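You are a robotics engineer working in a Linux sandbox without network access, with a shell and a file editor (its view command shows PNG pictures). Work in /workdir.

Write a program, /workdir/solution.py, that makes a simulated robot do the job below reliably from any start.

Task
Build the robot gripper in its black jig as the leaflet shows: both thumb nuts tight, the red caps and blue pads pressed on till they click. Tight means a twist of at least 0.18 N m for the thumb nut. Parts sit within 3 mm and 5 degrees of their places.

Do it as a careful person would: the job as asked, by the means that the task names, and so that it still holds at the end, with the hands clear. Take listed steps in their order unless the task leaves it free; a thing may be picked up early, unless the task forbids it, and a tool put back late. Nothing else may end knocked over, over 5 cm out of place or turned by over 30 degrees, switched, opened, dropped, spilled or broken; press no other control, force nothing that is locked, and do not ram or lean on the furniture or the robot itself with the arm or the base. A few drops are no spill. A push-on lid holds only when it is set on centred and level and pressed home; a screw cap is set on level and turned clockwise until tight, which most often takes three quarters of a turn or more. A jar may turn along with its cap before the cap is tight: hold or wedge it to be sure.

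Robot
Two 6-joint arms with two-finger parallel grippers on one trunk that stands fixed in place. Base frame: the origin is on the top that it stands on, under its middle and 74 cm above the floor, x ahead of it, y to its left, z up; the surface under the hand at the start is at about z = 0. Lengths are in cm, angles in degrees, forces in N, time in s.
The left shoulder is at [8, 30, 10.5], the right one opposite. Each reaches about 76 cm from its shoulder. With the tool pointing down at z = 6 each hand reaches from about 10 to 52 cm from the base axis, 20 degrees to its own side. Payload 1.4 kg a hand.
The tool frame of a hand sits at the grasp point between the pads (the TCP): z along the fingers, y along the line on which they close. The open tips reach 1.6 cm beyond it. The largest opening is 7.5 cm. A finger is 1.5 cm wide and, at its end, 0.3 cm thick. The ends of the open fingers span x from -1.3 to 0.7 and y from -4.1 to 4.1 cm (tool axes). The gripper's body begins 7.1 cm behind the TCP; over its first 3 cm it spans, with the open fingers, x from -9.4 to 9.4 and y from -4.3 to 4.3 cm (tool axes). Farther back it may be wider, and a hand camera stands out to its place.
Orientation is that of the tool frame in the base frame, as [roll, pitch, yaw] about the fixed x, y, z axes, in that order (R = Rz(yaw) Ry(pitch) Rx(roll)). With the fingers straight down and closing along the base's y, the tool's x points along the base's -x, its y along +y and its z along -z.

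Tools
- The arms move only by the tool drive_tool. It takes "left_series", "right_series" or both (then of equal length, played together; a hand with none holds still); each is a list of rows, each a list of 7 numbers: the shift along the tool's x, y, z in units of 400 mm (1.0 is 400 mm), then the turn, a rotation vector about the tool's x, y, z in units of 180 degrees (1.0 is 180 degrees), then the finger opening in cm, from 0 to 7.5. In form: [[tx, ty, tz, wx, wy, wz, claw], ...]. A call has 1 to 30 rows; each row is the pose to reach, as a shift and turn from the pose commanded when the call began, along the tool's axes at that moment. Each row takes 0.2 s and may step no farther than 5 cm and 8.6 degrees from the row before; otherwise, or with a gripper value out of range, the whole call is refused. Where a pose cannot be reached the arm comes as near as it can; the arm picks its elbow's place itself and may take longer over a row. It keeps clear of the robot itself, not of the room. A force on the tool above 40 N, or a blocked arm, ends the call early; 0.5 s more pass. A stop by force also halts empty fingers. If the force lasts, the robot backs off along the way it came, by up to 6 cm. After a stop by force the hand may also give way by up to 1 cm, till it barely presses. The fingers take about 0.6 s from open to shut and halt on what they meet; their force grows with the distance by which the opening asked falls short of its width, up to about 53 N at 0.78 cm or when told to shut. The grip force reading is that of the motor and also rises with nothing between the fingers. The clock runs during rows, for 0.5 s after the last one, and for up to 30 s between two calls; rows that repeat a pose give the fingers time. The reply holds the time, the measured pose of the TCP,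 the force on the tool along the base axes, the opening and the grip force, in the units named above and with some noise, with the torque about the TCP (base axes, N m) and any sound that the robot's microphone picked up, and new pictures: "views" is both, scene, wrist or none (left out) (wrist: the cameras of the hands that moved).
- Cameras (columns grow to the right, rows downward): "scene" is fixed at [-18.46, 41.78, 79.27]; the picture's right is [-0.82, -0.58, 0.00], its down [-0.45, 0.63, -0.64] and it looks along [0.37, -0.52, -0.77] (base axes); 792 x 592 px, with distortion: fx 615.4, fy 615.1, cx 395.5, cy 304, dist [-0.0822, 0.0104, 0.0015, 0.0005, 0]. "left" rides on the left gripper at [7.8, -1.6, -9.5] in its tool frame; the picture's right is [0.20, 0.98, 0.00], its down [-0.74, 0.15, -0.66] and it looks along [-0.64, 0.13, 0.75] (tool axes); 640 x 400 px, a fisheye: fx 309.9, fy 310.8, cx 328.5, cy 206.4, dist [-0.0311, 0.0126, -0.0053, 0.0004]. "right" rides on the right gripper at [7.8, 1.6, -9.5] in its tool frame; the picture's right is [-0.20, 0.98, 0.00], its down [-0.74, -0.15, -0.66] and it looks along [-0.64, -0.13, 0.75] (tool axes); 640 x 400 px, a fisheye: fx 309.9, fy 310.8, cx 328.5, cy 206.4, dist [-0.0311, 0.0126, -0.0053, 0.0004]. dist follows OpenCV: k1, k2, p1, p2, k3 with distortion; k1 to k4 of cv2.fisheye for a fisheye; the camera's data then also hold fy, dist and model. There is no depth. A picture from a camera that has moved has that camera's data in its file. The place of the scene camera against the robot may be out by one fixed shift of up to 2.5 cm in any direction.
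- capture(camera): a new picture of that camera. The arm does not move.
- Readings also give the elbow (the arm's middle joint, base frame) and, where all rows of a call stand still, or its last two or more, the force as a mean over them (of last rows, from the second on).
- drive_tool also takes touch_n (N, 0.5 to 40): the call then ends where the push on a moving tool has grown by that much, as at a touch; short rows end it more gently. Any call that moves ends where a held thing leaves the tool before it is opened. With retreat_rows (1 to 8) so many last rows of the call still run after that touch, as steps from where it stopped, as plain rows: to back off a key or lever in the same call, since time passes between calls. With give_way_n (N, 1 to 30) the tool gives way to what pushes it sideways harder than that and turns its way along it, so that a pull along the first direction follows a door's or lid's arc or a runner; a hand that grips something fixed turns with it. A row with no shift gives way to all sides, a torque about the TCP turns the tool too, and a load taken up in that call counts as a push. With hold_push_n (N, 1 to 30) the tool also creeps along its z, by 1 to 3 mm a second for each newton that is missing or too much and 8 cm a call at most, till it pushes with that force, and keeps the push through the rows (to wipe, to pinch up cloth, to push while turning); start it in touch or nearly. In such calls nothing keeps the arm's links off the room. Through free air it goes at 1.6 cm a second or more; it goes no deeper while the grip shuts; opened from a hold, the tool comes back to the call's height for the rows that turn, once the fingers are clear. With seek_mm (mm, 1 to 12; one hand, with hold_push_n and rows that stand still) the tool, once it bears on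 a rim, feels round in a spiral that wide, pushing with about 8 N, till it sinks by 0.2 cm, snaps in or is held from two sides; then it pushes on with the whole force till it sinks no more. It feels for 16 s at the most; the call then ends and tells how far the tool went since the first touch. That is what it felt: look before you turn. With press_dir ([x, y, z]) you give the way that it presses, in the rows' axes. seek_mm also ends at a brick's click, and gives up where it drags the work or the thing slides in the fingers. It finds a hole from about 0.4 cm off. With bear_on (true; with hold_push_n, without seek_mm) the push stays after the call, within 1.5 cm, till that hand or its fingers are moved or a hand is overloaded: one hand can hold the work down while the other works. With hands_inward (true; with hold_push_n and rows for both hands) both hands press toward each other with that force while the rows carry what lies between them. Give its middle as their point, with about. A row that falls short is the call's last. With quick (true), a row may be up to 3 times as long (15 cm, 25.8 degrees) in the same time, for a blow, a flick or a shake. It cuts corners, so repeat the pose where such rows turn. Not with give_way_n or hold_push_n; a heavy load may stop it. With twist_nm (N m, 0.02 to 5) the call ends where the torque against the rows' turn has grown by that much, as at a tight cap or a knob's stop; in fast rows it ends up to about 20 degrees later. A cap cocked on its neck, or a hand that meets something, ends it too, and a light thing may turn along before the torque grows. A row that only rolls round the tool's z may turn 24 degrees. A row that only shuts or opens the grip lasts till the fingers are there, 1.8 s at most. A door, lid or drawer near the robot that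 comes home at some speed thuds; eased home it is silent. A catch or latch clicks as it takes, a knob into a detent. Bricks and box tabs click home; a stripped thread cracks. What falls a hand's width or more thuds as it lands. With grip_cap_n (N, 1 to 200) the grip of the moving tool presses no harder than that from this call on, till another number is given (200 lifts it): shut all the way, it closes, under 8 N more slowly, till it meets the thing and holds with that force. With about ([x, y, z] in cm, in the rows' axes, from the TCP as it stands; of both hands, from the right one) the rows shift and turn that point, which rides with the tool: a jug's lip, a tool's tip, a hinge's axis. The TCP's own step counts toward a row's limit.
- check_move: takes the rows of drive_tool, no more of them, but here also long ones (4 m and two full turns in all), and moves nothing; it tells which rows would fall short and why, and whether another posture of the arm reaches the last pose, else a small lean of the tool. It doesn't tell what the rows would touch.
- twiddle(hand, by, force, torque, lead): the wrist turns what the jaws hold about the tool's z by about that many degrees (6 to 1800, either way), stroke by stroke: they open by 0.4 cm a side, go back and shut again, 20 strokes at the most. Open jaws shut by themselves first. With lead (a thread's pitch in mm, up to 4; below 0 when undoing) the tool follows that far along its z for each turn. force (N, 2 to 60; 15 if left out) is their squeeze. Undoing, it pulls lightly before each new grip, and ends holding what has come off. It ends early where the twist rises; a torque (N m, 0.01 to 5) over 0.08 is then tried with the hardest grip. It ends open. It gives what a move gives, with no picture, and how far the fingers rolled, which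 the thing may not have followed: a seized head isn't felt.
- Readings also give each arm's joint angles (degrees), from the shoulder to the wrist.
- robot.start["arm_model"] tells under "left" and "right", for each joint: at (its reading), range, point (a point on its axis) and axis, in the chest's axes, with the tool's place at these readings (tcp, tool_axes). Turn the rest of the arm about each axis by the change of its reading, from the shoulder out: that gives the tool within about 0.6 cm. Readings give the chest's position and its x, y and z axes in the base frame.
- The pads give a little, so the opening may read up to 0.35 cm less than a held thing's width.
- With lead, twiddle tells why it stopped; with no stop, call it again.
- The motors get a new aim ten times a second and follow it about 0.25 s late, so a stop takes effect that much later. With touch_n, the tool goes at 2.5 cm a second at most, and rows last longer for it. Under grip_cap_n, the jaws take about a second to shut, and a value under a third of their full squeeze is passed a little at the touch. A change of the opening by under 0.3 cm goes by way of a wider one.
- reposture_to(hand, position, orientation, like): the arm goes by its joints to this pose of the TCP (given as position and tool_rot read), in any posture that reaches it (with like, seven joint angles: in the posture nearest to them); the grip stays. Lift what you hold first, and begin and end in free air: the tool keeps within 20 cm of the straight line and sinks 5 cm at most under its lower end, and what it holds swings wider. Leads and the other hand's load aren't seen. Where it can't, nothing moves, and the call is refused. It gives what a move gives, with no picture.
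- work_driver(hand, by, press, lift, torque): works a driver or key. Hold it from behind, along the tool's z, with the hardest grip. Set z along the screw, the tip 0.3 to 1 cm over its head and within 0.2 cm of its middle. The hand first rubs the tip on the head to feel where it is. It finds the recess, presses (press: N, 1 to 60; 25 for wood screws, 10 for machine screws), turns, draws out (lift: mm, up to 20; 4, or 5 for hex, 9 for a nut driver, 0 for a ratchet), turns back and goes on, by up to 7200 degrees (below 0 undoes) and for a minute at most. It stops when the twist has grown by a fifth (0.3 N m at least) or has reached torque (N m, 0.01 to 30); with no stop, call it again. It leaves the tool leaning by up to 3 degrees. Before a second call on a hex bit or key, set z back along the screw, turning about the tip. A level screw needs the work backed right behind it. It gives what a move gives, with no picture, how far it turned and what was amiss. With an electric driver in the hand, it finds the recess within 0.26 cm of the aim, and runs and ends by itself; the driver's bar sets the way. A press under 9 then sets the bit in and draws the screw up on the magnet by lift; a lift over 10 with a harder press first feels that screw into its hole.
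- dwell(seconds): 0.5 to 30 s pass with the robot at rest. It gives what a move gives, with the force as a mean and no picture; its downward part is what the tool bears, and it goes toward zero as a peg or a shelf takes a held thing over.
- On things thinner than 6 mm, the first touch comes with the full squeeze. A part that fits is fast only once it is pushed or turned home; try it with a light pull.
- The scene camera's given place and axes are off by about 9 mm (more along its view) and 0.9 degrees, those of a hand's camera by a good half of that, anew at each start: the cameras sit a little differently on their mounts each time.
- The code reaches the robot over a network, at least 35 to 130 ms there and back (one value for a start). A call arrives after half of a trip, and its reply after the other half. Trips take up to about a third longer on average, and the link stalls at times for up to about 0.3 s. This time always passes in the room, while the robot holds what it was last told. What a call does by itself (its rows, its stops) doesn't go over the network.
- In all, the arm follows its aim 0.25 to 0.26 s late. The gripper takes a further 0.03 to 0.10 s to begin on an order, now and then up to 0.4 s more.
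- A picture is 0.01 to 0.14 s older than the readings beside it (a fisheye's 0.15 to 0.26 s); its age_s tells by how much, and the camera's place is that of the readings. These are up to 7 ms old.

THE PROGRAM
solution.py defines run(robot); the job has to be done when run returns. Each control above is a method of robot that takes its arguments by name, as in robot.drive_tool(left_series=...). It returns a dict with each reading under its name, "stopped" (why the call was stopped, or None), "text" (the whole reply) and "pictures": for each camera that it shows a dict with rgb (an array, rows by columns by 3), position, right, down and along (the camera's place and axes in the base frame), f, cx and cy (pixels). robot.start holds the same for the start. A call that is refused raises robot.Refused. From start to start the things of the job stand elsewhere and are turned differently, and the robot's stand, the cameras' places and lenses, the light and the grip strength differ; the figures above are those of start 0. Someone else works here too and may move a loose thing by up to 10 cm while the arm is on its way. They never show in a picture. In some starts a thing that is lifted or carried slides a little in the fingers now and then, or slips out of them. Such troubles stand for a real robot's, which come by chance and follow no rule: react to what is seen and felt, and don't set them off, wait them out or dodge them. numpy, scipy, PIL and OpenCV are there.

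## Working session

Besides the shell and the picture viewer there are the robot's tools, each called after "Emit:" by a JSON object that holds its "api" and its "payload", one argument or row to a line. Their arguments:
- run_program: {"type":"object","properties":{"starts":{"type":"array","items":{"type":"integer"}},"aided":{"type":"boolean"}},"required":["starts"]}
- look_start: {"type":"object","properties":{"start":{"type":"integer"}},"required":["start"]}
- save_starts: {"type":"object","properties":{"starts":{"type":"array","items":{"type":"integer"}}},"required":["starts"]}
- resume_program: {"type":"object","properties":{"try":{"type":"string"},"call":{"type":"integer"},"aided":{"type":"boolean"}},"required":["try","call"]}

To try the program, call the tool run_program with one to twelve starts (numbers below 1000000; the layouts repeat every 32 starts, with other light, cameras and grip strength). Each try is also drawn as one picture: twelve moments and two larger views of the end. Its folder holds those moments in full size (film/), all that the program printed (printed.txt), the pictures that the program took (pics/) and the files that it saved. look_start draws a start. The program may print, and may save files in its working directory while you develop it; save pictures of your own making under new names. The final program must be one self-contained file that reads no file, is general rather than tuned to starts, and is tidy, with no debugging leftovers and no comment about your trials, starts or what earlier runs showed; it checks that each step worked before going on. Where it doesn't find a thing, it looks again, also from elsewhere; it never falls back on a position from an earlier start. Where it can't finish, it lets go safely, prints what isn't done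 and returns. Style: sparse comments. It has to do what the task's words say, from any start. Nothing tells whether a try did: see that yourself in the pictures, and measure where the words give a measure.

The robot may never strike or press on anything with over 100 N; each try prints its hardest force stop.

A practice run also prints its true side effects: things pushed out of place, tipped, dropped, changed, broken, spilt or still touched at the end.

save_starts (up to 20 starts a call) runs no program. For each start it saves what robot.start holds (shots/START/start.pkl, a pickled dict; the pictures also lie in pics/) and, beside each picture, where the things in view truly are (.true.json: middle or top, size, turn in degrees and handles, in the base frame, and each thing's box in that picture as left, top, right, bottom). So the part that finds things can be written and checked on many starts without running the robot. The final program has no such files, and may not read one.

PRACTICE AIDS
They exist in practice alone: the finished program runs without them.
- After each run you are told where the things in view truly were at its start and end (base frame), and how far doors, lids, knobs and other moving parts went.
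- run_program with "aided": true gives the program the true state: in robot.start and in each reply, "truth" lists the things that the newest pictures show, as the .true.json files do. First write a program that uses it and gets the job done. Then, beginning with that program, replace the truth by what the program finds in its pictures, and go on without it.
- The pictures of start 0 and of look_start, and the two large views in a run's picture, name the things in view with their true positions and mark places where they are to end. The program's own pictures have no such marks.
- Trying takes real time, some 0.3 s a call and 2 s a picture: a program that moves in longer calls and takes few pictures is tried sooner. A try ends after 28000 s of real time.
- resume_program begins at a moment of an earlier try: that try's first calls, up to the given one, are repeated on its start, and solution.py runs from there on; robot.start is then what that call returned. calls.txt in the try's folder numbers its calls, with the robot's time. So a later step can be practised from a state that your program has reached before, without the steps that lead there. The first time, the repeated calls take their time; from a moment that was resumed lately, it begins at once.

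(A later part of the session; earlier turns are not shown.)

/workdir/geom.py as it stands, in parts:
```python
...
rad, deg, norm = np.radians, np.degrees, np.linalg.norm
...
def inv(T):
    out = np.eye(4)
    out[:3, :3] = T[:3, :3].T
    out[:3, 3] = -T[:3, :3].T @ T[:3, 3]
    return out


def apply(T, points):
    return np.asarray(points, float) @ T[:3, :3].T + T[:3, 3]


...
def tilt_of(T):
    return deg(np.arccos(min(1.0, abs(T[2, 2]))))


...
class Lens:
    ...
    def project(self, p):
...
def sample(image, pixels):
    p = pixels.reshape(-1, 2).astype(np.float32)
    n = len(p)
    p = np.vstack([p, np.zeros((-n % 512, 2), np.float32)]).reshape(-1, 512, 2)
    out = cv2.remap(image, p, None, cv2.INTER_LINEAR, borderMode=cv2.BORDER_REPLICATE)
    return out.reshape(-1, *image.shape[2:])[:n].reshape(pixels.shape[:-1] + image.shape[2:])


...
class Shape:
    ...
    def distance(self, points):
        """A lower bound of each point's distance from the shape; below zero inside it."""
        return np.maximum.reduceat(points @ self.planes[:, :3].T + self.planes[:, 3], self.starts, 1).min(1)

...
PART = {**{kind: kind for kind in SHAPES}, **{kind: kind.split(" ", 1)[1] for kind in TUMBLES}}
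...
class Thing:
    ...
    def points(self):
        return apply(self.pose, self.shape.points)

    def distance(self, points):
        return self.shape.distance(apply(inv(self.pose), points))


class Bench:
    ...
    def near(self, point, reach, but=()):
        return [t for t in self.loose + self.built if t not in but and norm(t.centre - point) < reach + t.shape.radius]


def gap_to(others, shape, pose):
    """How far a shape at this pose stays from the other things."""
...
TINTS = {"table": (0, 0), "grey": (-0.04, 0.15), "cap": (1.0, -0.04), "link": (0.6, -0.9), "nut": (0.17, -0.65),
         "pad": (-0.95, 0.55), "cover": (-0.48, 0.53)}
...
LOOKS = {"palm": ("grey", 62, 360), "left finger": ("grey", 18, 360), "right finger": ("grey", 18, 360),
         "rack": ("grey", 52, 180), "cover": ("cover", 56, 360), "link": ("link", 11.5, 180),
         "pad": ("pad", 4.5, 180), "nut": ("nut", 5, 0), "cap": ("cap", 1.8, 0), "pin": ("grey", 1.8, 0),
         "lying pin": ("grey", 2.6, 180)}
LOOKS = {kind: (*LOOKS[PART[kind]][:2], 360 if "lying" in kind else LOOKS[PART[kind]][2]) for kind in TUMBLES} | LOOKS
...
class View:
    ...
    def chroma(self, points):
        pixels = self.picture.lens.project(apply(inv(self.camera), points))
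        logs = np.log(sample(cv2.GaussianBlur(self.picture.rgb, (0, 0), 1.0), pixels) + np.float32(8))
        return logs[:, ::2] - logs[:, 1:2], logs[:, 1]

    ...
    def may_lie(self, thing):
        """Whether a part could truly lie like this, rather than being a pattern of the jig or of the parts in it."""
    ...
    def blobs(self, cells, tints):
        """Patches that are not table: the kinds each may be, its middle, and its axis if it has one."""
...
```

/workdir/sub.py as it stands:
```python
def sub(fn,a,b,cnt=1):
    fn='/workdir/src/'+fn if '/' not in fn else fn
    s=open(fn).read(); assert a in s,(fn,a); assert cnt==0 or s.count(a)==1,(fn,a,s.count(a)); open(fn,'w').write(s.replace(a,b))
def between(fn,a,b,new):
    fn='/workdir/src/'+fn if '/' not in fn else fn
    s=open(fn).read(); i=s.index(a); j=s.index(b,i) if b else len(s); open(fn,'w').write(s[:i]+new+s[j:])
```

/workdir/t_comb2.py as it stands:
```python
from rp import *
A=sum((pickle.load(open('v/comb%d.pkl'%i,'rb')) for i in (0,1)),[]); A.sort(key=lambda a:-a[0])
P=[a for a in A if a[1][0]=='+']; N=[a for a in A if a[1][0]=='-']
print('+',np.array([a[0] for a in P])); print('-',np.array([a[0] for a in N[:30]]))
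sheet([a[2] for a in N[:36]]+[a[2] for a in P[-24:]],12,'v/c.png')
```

View /workdir/v/c.png

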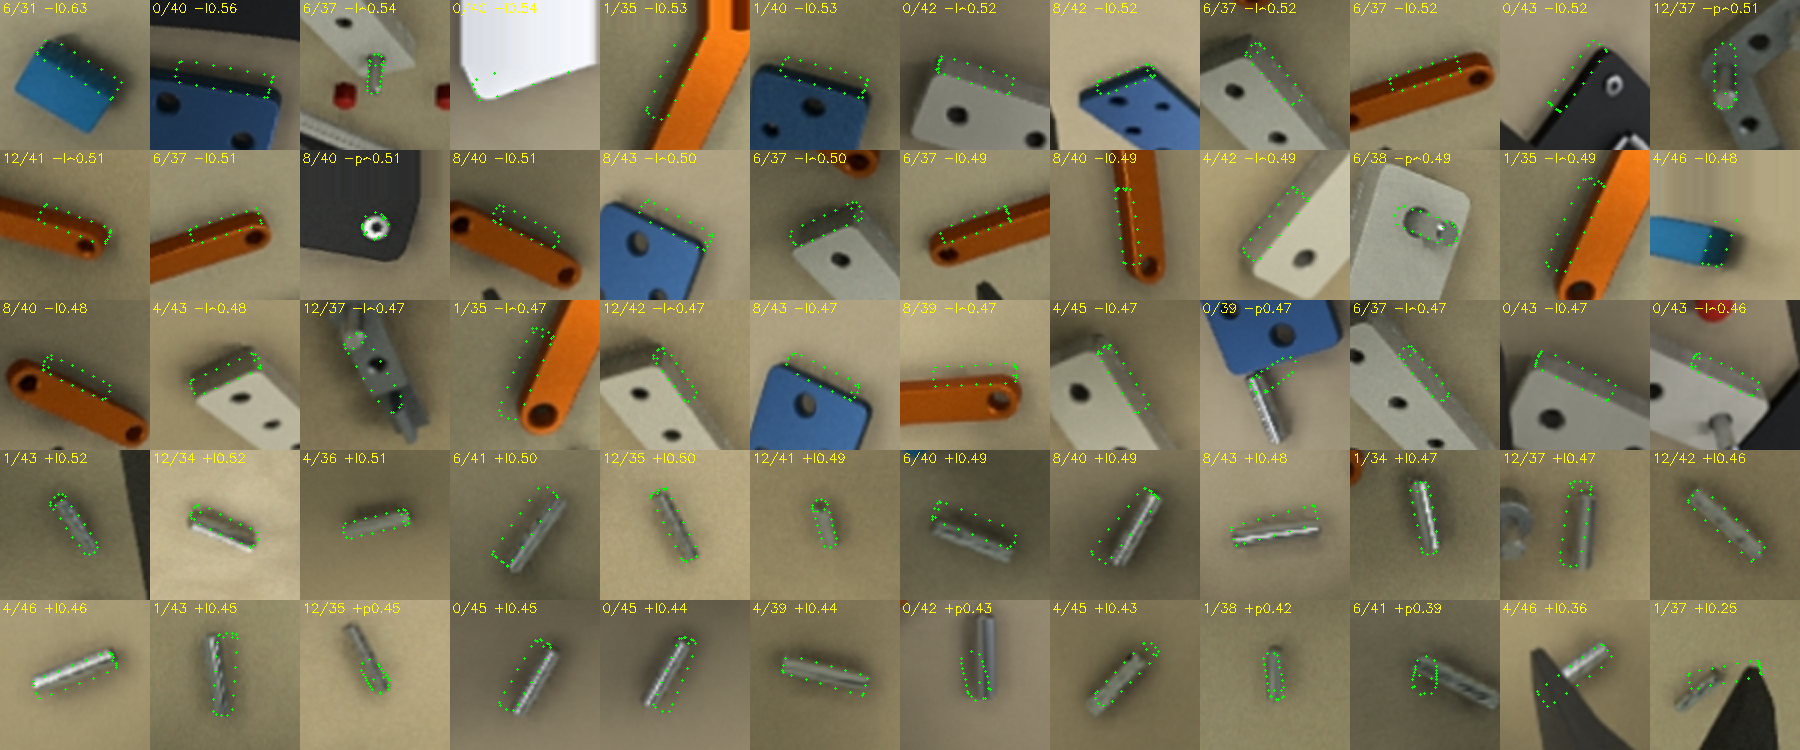

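```bash
cd /workdir && cat rp.py t_land.py devsrc/log.py exp/e14.py exp/e10.py exp/e15.py sub.py; ls runs | tail -30; df -h . | tail -1; nproc
```

```text
from geom import *
import pickle,json,glob,os,time,sys
from collections import Counter
np.set_printoptions(precision=2,suppress=True,linewidth=200)
def loadpic(fn):
    d=json.load(open(fn[:-4]+'.json')); d['rgb']=cv2.imread(fn)[:,:,::-1].copy(); return d
class Run:
    def __init__(s,name):
        s.dir=name if os.path.isdir(name) else sorted(glob.glob(f'/workdir/runs/{name}'))[-1]
        s.log=pickle.load(open(s.dir+'/log.pkl','rb'))
        files=sorted((f for f in glob.glob(s.dir+'/pics/*.png') if not os.path.basename(f).startswith('000')),key=lambda f:int(os.path.basename(f).split('_')[0]))
        s.files={}
        tags=[]
        for n,name,kw,r,t in s.log['calls']:
            if name=='capture': tags.append((n,kw['camera']))
            elif kw.get('views')=='wrist': tags+= [(n,h) for h in ('left','right') if h+'_series' in kw]
        files=files[len(files)-len(tags):]
        s.files=dict(zip(tags,files)); s.calls={c[0]:c for c in s.log['calls']}
    def pic(s,tag): return loadpic(s.files[tag])
    def scout(s):
        class R: pass
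        r=R(); r.start=dict(s.log['calls'][0][3]); r.start['pictures']={c:loadpic(f'{s.dir}/pics/000_{c}.png') for c in ('scene','left','right') if os.path.exists(f'{s.dir}/pics/000_{c}.png')}
        sc=Scout(r); sc.cal.adopt(s.log['x']); sc.cal.cov=s.log['cov']; sc.cal.prior=np.linalg.inv(sc.cal.cov); sc.cal.mean=sc.cal.x.copy(); return sc
    def view(s,sc,k):
        tag,state,width,x,held=s.log['views'][k]
        arm=sc.arms[state[0]]; rep=dict(s.calls[tag[0]][3]); rep['pictures']={tag[1]:s.pic(tag)}
        arm.note(rep); arm.other.note(rep); arm.lash=state[2]; arm.held=held and Thing(*held)
        v=View(arm); v.tag=tag; return v
def sheet(ims,cols,fn='v/a.png'):
    H=max(i.shape[0] for i in ims);W=max(i.shape[1] for i in ims)
    ims=[cv2.copyMakeBorder(np.ascontiguousarray(i),0,H-i.shape[0],0,W-i.shape[1],0) for i in ims]
    while len(ims)%cols: ims.append(np.zeros_like(ims[0]))
    cv2.imwrite(fn,np.vstack([np.hstack(ims[i:i+cols]) for i in range(0,len(ims),cols)])[:,:,::-1])
import geom
Thing.__setstate__=lambda t,d:(t.__dict__.update(d),setattr(t,'shape',SHAPES[t.kind])) and None
class _U(pickle.Unpickler):
    def persistent_load(s,n): return getattr(geom,n,None) or geom.Scout
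def cks(name):
    d=sorted(glob.glob(f'/workdir/runs/{name}'))[-1]
    return sorted(glob.glob(d+'/ck_*.pkl'),key=lambda f:int(f.split('_')[-1][:-4]))
def ck(name,k=0): return _U(open(cks(name)[k],'rb')).load()
WANTED=["palm","left finger","right finger","rack","cover"]+["link"]*4+["nut","pad"]*2+["cap"]*4
_ck0=ck
def ck(name,k=0):
    s=_ck0(name,k); b=s.bench
    if not hasattr(b,'upset'):
        b.upset,b.dropped=set(),False
        for t in b.loose: t.racked=t.kind=='pin'
    return s
Arm.bare=np.zeros(2)
_ck1=ck
def ck(name,k=0):
    s=_ck1(name,k); s.bench.leaflet.shape=SHAPES['leaflet']; return s
from rp import *
NAME={'gripper palm':'palm','left gripper finger':'left finger','right gripper finger':'right finger','pivot pin':'pin','finger link':'link','palm cover':'cover','finger pad':'pad','pin cap':'cap','thumb nut':'nut'}
def landings(prefix='027'):
    for d in sorted(glob.glob('runs/%s*'%prefix)):
        r=Run(d); s=ck(os.path.basename(d),-1); notes=[n for n in r.log['notes'] if n[1]=='drop']
        for n,_,(kind,spot,lean,onjig,P) in notes:
            ks=[k for k,v in enumerate(r.log['views']) if n<v[0][0]<=n+6 and v[2]>7][:2]
            out=[]
            for k in ks:
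                v=r.view(s,k); rep=r.calls[v.tag[0]][3]
                toj=v.camera@inv(v.picture.given)
                T=[dict(t,at=apply(toj,t['centre'])) for t in rep.get('truth') or [] if NAME.get(t['name'])==kind]
                t=min(T,key=lambda t:norm(t['at']-spot),default=None)
                out.append((v,t))
            yield d[-2:].strip('t'),kind,spot,lean,onjig,out
if __name__=='__main__':
    ims={}
    for st,kind,spot,lean,onjig,out in landings():
        t=next((t for v,t in out if t),None)
        print(st,kind[:7],'J' if onjig else '-','%2d'%lean,t and ('tilt',t['tilt'],'d %.0f'%norm((t['at']-spot)[:2]),t['foot_top_z']),end=' | ')
        for v,t in out[:1]:
            if t and t['tilt']>20 and 'box' in t:
                b=np.array(t['box']);c=((b[:2]+b[2:])//2); im=cv2.getRectSubPix(np.ascontiguousarray(v.picture.rgb),(100,100),(float(c[0]),float(c[1]))) if kind not in('palm','left finger','right finger') else cv2.resize(cv2.getRectSubPix(np.ascontiguousarray(v.picture.rgb),(200,200),(float(c[0]),float(c[1]))),(100,100),interpolation=cv2.INTER_AREA)
                im=cv2.resize(im,None,fx=2,fy=2,interpolation=cv2.INTER_CUBIC); cv2.putText(im,'%s %s %d'%(st,kind[:6],t['tilt']),(2,14),0,.5,(255,255,0),1); ims.setdefault(kind,[]).append(im)
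    sheet(sum(ims.values(),[]),9)


# ================================================================ dev harness
import pickle, time, traceback, os
LOG = dict(calls=[], fits=[], views=[], notes=[])
class Tap:
    def __init__(s, robot):
        s.robot, s.start, s.Refused, s.n = robot, robot.start, robot.Refused, 0
    def __getattr__(s, name):
        def call(**kw):
            t = time.time(); r = getattr(s.robot, name)(**kw); s.n += 1
            for cam, p in (r.get("pictures") or {}).items(): p["tag"] = (s.n, cam)
            LOG["calls"].append((s.n, name, kw, {k: v for k, v in r.items() if k != "pictures"}, time.time() - t))
            return r
        return call
_pi, _ti, _ts, _vi = Picture.__init__, Trace.__init__, Trace.support, View.__init__
def pinit(s, p): _pi(s, p); s.tag = p.get("tag", (0, None))
def tinit(s, picture, shape, *a, **k): _ti(s, picture, shape, *a, **k); s.shape = shape
def tsup(t, pose):
    v = _ts(t, pose); kind = next((n for n, x in SHAPES.items() if x is t.shape), "jaws")
    LOG["fits"].append((t.picture.tag, kind, pose, v, t.weight.sum(), t.pixels(pose).astype(np.float16), t.match(t.moved(pose), 0.8)[1].astype(np.float16)))
    return v
def vinit(s, arm):
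    _vi(s, arm); LOG["views"].append((s.picture.tag, s.state, arm.width, s.cal.x.copy(), arm.held and (arm.held.kind, arm.held.pose)))
Picture.__init__, Trace.__init__, Trace.support, View.__init__ = pinit, tinit, tsup, vinit
np.set_printoptions(precision=2, suppress=True, linewidth=200)
def harness(robot, body):
    tap = Tap(robot); t0 = time.time()
    import contextlib
    cv2.setNumThreads(1)
    with open("dbg.txt", "w") as f, contextlib.redirect_stdout(f):
        try: res = body(tap)
        except Exception: traceback.print_exc(file=sys.stdout); res = "CRASH " + traceback.format_exc()[-100:]
        print("\nRESULT", res)
    print(res, end="")
    import resource; print(" mem", resource.getrusage(0).ru_maxrss // 1024, "calls", tap.n, "cpu %.0f real %.0f" % (time.process_time(), time.time() - t0), "sim", LOG["calls"] and LOG["calls"][-1][3].get("time"))
    pickle.dump(LOG, open("log.pkl", "wb"))

Thing.__getstate__ = lambda t: {k: v for k, v in t.__dict__.items() if k not in ("fit", "shape")}
def _tset(t, d): t.__dict__.update(d); t.shape = SHAPES[t.kind]
Thing.__setstate__ = _tset
Arm.__getstate__ = lambda a: {k: v for k, v in a.__dict__.items() if k not in ("robot", "reply")}
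Scout.__getstate__ = lambda a: {k: v for k, v in a.__dict__.items() if k not in ("robot",)}
import sys, io, types
class _P(pickle.Pickler):
    def persistent_id(s, o): return o.__name__ if isinstance(o, type) and globals().get(o.__name__) is o and o.__module__ == __name__ else None
class _U(pickle.Unpickler):
    def persistent_load(s, n): return globals()[n]
def checkpoint(s, name=""):
    n = s.robot.n + getattr(s, "n0", 0); s.n_at = n; print(" @%d" % n, end="")
    _P(open("ck_%d.pkl" % n, "wb")).dump(s); sys.stdout.flush()
    LOG["notes"].append((n, "ck", name)); LOG["x"], LOG["cov"], LOG["leaflet"] = s.cal.x, s.cal.cov, s.bench.leaflet.pose
def restore(robot, cls):
    if robot.start["time"] == 0: return None
    s = _U(open(open("/workdir/resume.txt").read().strip(), "rb")).load(); s.__class__ = cls
    s.robot, s.n0 = robot, s.n_at
    for a in s.arms: a.robot = robot; a.note(robot.start)
    return s
def _one_thread():
    import ctypes
        lib = ctypes.CDLL(line)
        for f in ("scipy_openblas_set_num_threads64_", "scipy_openblas_set_num_threads", "openblas_set_num_threads"):
            if hasattr(lib, f): getattr(lib, f)(1)
_one_thread()
# drop test: palm, fingers and cover are let fall over the jig
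WANTED=["palm","left finger","right finger","rack","cover"]+["link"]*4+["pad"]*2+["cap"]*4
class Dropper(Builder):
    def insert(s,arm,grasp,seat):
        k=arm.held.kind; s.drops=getattr(s,'drops',{})
        if k in ("palm","left finger","right finger","cover") and s.drops.get(k,0)<(2 if k!='cover' else 3):
            aimed=twin_of(to_leave(arm,grasp,seat,(),0.05)); r=s.r2
            for _ in range(50):
                d=r.uniform(-8,8,2); P=shift(*d,0)@aimed@turn(2,r.uniform(-50,50)); P[2,3]=r.uniform(5,9)
                T=P@inv(arm.held.pose); q=arm.solve(T,4)
                if q is not None and arm.room(q,OPEN,arm.held,arm.surroundings())[0]>2: break
            arm.travel(T); s.drops[k]=s.drops.get(k,0)+1
            arm.held=None; arm.grip(min(OPEN,grasp.width+2)); s.bench.last_seen=P[:3,3]*(1,1,0)+np.r_[r.normal(size=2)*3,0]
            print("\n  DROP",k,to_vec(P),s.robot.n,end=""); raise Trouble("dropped")
        return super().insert(arm,grasp,seat)
def body(robot):
    s=restore(robot,Dropper)
    if s is None:
        s=Dropper(robot);s.steps=leaflet_steps()[:12];s.get_ready(WANTED);s.r2=np.random.default_rng(int(abs(s.cal.stand[0,3])*1000));checkpoint(s)
    s.bench.built=s.bench.built
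    if not s.bench.built:
        for kind in ("pad","cap"):
            for th in s.stock(kind):
                if th.centre[1]>24 and th.centre[0]>0:
                    def step():
                        t=[t for t in s.stock(kind) if t.centre[1]>24 and t.centre[0]>0]
                        if t: s.relay(t,s.seatings(kind,JIG@shift(3.7,7.7,0.6)))
                    try: s.persist(step)
                    except Trouble as t: print("FAR FAILED",t)
    try: s.build(s.steps)
    except Trouble as t: return "GAVE UP %s %s"%(s.steps[0],t)
    finally: s.stand_back()
    return "DONE"
def run(robot): harness(robot,body)
WANTED=["palm","left finger","right finger","rack","cover"]+["link"]*4+["nut","pad"]*2+["cap"]*4
def body(robot):
    s=restore(robot,Builder)
    if s is None:
        s=Builder(robot);s.steps=leaflet_steps();s.get_ready(WANTED);checkpoint(s)
    try: s.build(s.steps)
    except Trouble as t: return "GAVE UP %s %s"%(s.steps[0],t)
    finally: s.stand_back()
    return "DONE"
def run(robot): harness(robot,body)
# how do dropped parts land? no recovery; pictures of each landing place
WANTED=["palm","left finger","right finger","rack","cover"]+["link"]*4+["nut","pad"]*2+["cap"]*4
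def fall(s,kind,r):
    things=[t for t in s.stock(kind) if not any(norm(t.centre[:2]-p[:2])<6 for p in s.spots)]
    if not things: return
    ways=[w for w in s.rough_ways(things) if w[3].cost<3]
    if not ways: return
    _,_,arm,grasp,thing=ways[0]
    s.pick(arm,grasp,thing)
    cells=s.table_cells(); others=s.bench.loose+[s.bench.jig]
    free=np.min([t.distance(cells) for t in others]+[s.bench.distance(cells)-3]+[norm(cells-p,axis=1)-2 for p in s.spots],0)
    spots=cells[(free>3.5)&(cells[:,1]>-24)]
    onjig=r.random()<0.22 and len(s.bench.built)>0
    lean=r.uniform(0,10) if r.random()<0.5 else r.uniform(15,50)
    for _ in range(600):
        p=np.r_[r.uniform(-8,8,2),0] if onjig else spots[r.integers(len(spots))]
        a=r.uniform(0,360)
        P=shift(*p[:2])@from_vec(np.r_[0,0,0,lean*heading(a),0])@turn(2,r.uniform(0,360))
        P[2,3]=r.uniform(4,7)+1.5*onjig-apply(P,arm.held.shape.points)[:,2].min()
        T=P@inv(arm.held.pose); q=arm.solve(T,4)
        if q is not None and (np.array(arm.room(q,OPEN,arm.held,arm.surroundings()))>(2,3.5+2*onjig)).all(): break
    else: T=shift(z=2)@arm.tool; P=T@arm.held.pose; lean=0
    arm.travel(T); arm.held=None
    w=min(OPEN,grasp.width+2); d=heading(r.uniform(0,360))*r.uniform(0,1.5)
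    arm.drive([shift(*d*k,0)@arm.reading for k in (1,2)]+[shift(*d*3,0)@arm.reading],arm.width-1)  if 0 else None
    arm.drive([shift(*d*k,0)@arm.reading for k in (1,2,3)],w)
    spot=np.r_[P[:2,3]+d*1.5,0.7]; s.spots.append(spot)
    LOG["notes"].append((s.robot.n,"drop",(kind,spot,lean,onjig,P)))
    print("\n  DROP",kind,to_vec(P),s.robot.n,end="")
    for tool,q in s.viewpoints(arm,[spot],(19,30),2,ALOFT+1.5,(-25,30)): s.look(arm,tool)
def body(robot):
    s=Builder(robot);s.get_ready(WANTED);r=np.random.default_rng(int(abs(s.cal.stand[0,3])*1000));checkpoint(s)
    s.spots=[]; kinds=[k for k,n in COUNTS.items() for _ in range(n)]
    if r.random()<0.6:
        try: s.build(leaflet_steps()[:3])
        except Trouble as t: print("GAVE UP",t)
        kinds=kinds[3:]
    kinds.remove("link"); kinds.remove("cover")
    for k in kinds:
        s.bench.failed.clear()
        try: fall(s,k,r)
        except Trouble as t:
            print(" TROUBLE",t,end="")
            for a in s.arms:
                if a.held: a.held=None; a.grip(5)
    checkpoint(s); s.stand_back()
    return "DONE"
def run(robot): harness(robot,body)
def sub(fn,a,b,cnt=1):
    fn='/workdir/src/'+fn if '/' not in fn else fn
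    s=open(fn).read(); assert a in s,(fn,a); assert cnt==0 or s.count(a)==1,(fn,a,s.count(a)); open(fn,'w').write(s.replace(a,b))
def between(fn,a,b,new):
    fn='/workdir/src/'+fn if '/' not in fn else fn
    s=open(fn).read(); i=s.index(a); j=s.index(b,i) if b else len(s); open(fn,'w').write(s[:i]+new+s[j:])
025_start261
025_start263
025_start267
025_start269
025_start270
025_start271
025_start273
025_start277
025_start284
025_start285
025_start286
025_start287
026_start288
026_start289
026_start290
026_start291
026_start292
026_start294
026_start296
026_start297
026_start298
026_start300
026_start304
026_start306
027_start0
027_start1
027_start12
027_start4
027_start6
027_start8
/dev/vda        252G  7.1G   75G   9% /
2
```

```bash
cd /workdir && python - <<'EOF'
from sub import *
between('g_find.py','    def may_lie(self, thing):','    def blobs(self',
'''    def may_lie(self, thing):
        """Whether a part could truly lie like this, rather than being a pattern of the jig or of other parts."""
        built, light, own = self.bench.built, self.picture.colour[..., 0], LOOKS[thing.kind][0]
        middles = apply(thing.pose, [corners.mean(0) for corners in thing.shape.corners])
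        pixels = self.picture.lens.project(apply(inv(self.camera), middles))
        likely = np.median(sample(light, pixels)) > 0.3 * np.percentile(light, 70)
        if thing.shape.small:
            tints = np.array(list(TINTS))[self.tints(self.chroma((thing.points + thing.centre) / 2)[0])]
            likely = np.isin(tints, [own] + ["table"] * (likely and own == "grey")).mean() > 0.5
        if PART[thing.kind] == "pin":
            others = [t for t in self.bench.near(thing.centre, 2) if t.racked or PART[t.kind] != "pin" or t in built]
            over, under = np.min([t.distance(thing.centre + [(0, 0, 0.4), (0, 0, -0.7)])
                                  for t in (self.bench.jig, self.bench.leaflet, *others)], 0)
            likely &= over > 0.7 and (under < 0 or not thing.perched)
        return (likely and thing.points[:, 2].min() > -0.2 and tilt_of(thing.pose) < 40
                and gap_to(built, thing.shape, thing.pose) > -0.35
                and all(norm(t.centre - thing.centre) > 1.5 for t in built if t.kind == PART[thing.kind]))

''')
EOF
cat src/[a-y]_*.py > geom.py; (python t_comb.py 0 > v/c0.txt & python t_comb.py 1 > v/c1.txt; wait); cat v/c0.txt v/c1.txt | cut -c1-70 | column -c 200; python t_comb2.py
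```

```text
+ [0.67 0.64 0.64 0.63 0.63 0.62 0.62 0.61 0.61 0.61 0.61 0.6  0.6  0.6  0.6  0.59 0.59 0.59 0.59 0.58 0.57 0.57 0.57 0.57 0.56 0.56 0.56 0.55 0.55 0.54 0.54 0.53 0.52 0.52 0.52 0.52 0.51 0.5  0.5
 0.49 0.49 0.49 0.48 0.47 0.47 0.46 0.46 0.45 0.45 0.45 0.44 0.44 0.43 0.43 0.42 0.39 0.36 0.25]
- [0.63 0.56 0.54 0.54 0.53 0.53 0.52 0.52 0.52 0.52 0.52 0.51 0.51 0.51 0.51 0.51 0.5  0.5  0.49 0.49 0.49 0.49 0.49 0.48 0.48 0.48 0.47 0.47 0.47 0.47]Traceback (most recent call last):
  File "/workdir/t_comb.py", line 26, in <module>
    t0=time.time(); v.find_fallen('pin',near); F=[]
                    ~~~~~~~~~~~~~^^^^^^^^^^^^
  File "/workdir/geom.py", line 1253, in find_fallen
    fits.append(self.best_of(kind, tries, True))
                ~~~~~~~~~~~~^^^^^^^^^^^^^^^^^^^
  File "/workdir/geom.py", line 1241, in best_of
    return likeliest(t for t in fits if t and (not perched or self.may_lie(t)))
  File "/workdir/geom.py", line 1089, in likeliest
    return max(filter(None, things), key=lambda t: t.quality, default=None)
  File "/workdir/geom.py", line 1241, in <genexpr>
    return likeliest(t for t in fits if t and (not perched or self.may_lie(t)))
                                                              ~~~~~~~~~~~~^^^
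  File "/workdir/geom.py", line 1267, in may_lie
    likely = np.isin(tints, [own] + ["table"] * (likely and own == "grey")).mean() > 0.5
                                    ~~~~~~~~~~^~~~~~~~~~~~~~~~~~~~~~~~~~~~
TypeError: can't multiply sequence by non-int of type 'numpy.bool'
Traceback (most recent call last):
  File "/workdir/t_comb.py", line 26, in <module>
    t0=time.time(); v.find_fallen('pin',near); F=[]
                    ~~~~~~~~~~~~~^^^^^^^^^^^^
  File "/workdir/geom.py", line 1253, in find_fallen
    fits.append(self.best_of(kind, tries, True))
                ~~~~~~~~~~~~^^^^^^^^^^^^^^^^^^^
  File "/workdir/geom.py", line 1241, in best_of
    return likeliest(t for t in fits if t and (not perched or self.may_lie(t)))
  File "/workdir/geom.py", line 1089, in likeliest
    return max(filter(None, things), key=lambda t: t.quality, default=None)
  File "/workdir/geom.py", line 1241, in <genexpr>
    return likeliest(t for t in fits if t and (not perched or self.may_lie(t)))
                                                              ~~~~~~~~~~~~^^^
  File "/workdir/geom.py", line 1267, in may_lie
    likely = np.isin(tints, [own] + ["table"] * (likely and own == "grey")).mean() > 0.5
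                                    ~~~~~~~~~~^~~~~~~~~~~~~~~~~~~~~~~~~~~~
TypeError: can't multiply sequence by non-int of type 'numpy.bool'
bash: column: command not found
```

```bash
cd /workdir && python - <<'EOF'
from sub import *
sub('g_find.py','''            likely = np.isin(tints, [own] + ["table"] * (likely and own == "grey")).mean() > 0.5
''','''            likely = np.isin(tints, [own, "table" if likely and own == "grey" else own]).mean() > 0.5
''')
EOF
cat src/[a-y]_*.py > geom.py; (python t_comb.py 0 > v/c0.txt & python t_comb.py 1 > v/c1.txt; wait); cat v/c0.txt v/c1.txt | cut -c1-60 | paste - - - ; python t_comb2.py
```

```text
0 36 1 3s	0 37 0 3s	0 39 1 4s +l0.63 -p0.47
0 40 1 4s +l0.67 -l0.54	0 42 1 5s +l0.58 +p0.43 -l^0.23	0 43 1 5s +l0.61
0 45 1 3s +l0.45 +l0.44	0 46 1 3s +l0.61	12 34 1 5s +l0.52
12 35 1 5s +l0.50 -l0.46 +p0.45 -l0.42	12 37 1 6s +l0.47	12 39 1 3s +l0.57
12 41 1 4s +l0.49	12 42 1 4s +l0.46	6 31 1 3s +l0.57
6 32 1 3s +l0.60	6 34 1 5s +l0.60 -p0.45	6 35 1 6s +l0.62 -l^0.33
6 37 1 6s +l0.64 -l^0.54 -l0.33	6 38 1 5s +l0.53	6 40 2 4s +l0.55 +l0.54 +l0.49
6 41 2 3s +l0.62 +l0.50 -l0.43 -p0.40 +p0.39	1 34 1 4s +l0.47	1 35 1 4s +l0.59 -l0.40 -l0.25
1 37 1 5s +l0.61 +l0.25	1 38 1 4s +l0.59 +p0.42	1 40 1 4s +l0.56
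1 41 1 4s +l0.60 -l0.39	1 43 2 4s +l0.52 +l0.45	1 44 2 3s +l0.61 +l0.60
4 36 1 3s +l0.51 -l0.35	4 37 1 3s +l0.54	4 39 1 4s +l0.44
4 40 1 3s +l0.55	4 42 1 4s +l0.52	4 43 1 4s +l0.59 -l^0.42
4 45 2 4s +l0.59 +l0.56 +l0.43	4 46 1 3s +l0.46 +l0.36	8 35 1 6s +l0.57 -l0.25
8 36 1 4s +l0.57	8 39 1 4s +l0.56 -l^0.46 -l^0.30	8 40 1 5s +l0.49 -l^0.39
8 42 2 4s +l0.64 +l0.52 -l0.41	8 43 2 5s +l0.63 +l0.48	
+ [0.67 0.64 0.64 0.63 0.63 0.62 0.62 0.61 0.61 0.61 0.61 0.6  0.6  0.6  0.6  0.59 0.59 0.59 0.59 0.58 0.57 0.57 0.57 0.57 0.56 0.56 0.56 0.55 0.55 0.54 0.54 0.53 0.52 0.52 0.52 0.52 0.51 0.5  0.5
 0.49 0.49 0.49 0.48 0.47 0.47 0.46 0.46 0.45 0.45 0.45 0.44 0.44 0.43 0.43 0.42 0.39 0.36 0.25]
- [0.54 0.54 0.47 0.46 0.46 0.45 0.43 0.42 0.42 0.41 0.4  0.4  0.39 0.39 0.35 0.33 0.33 0.3  0.25 0.25 0.23]
```

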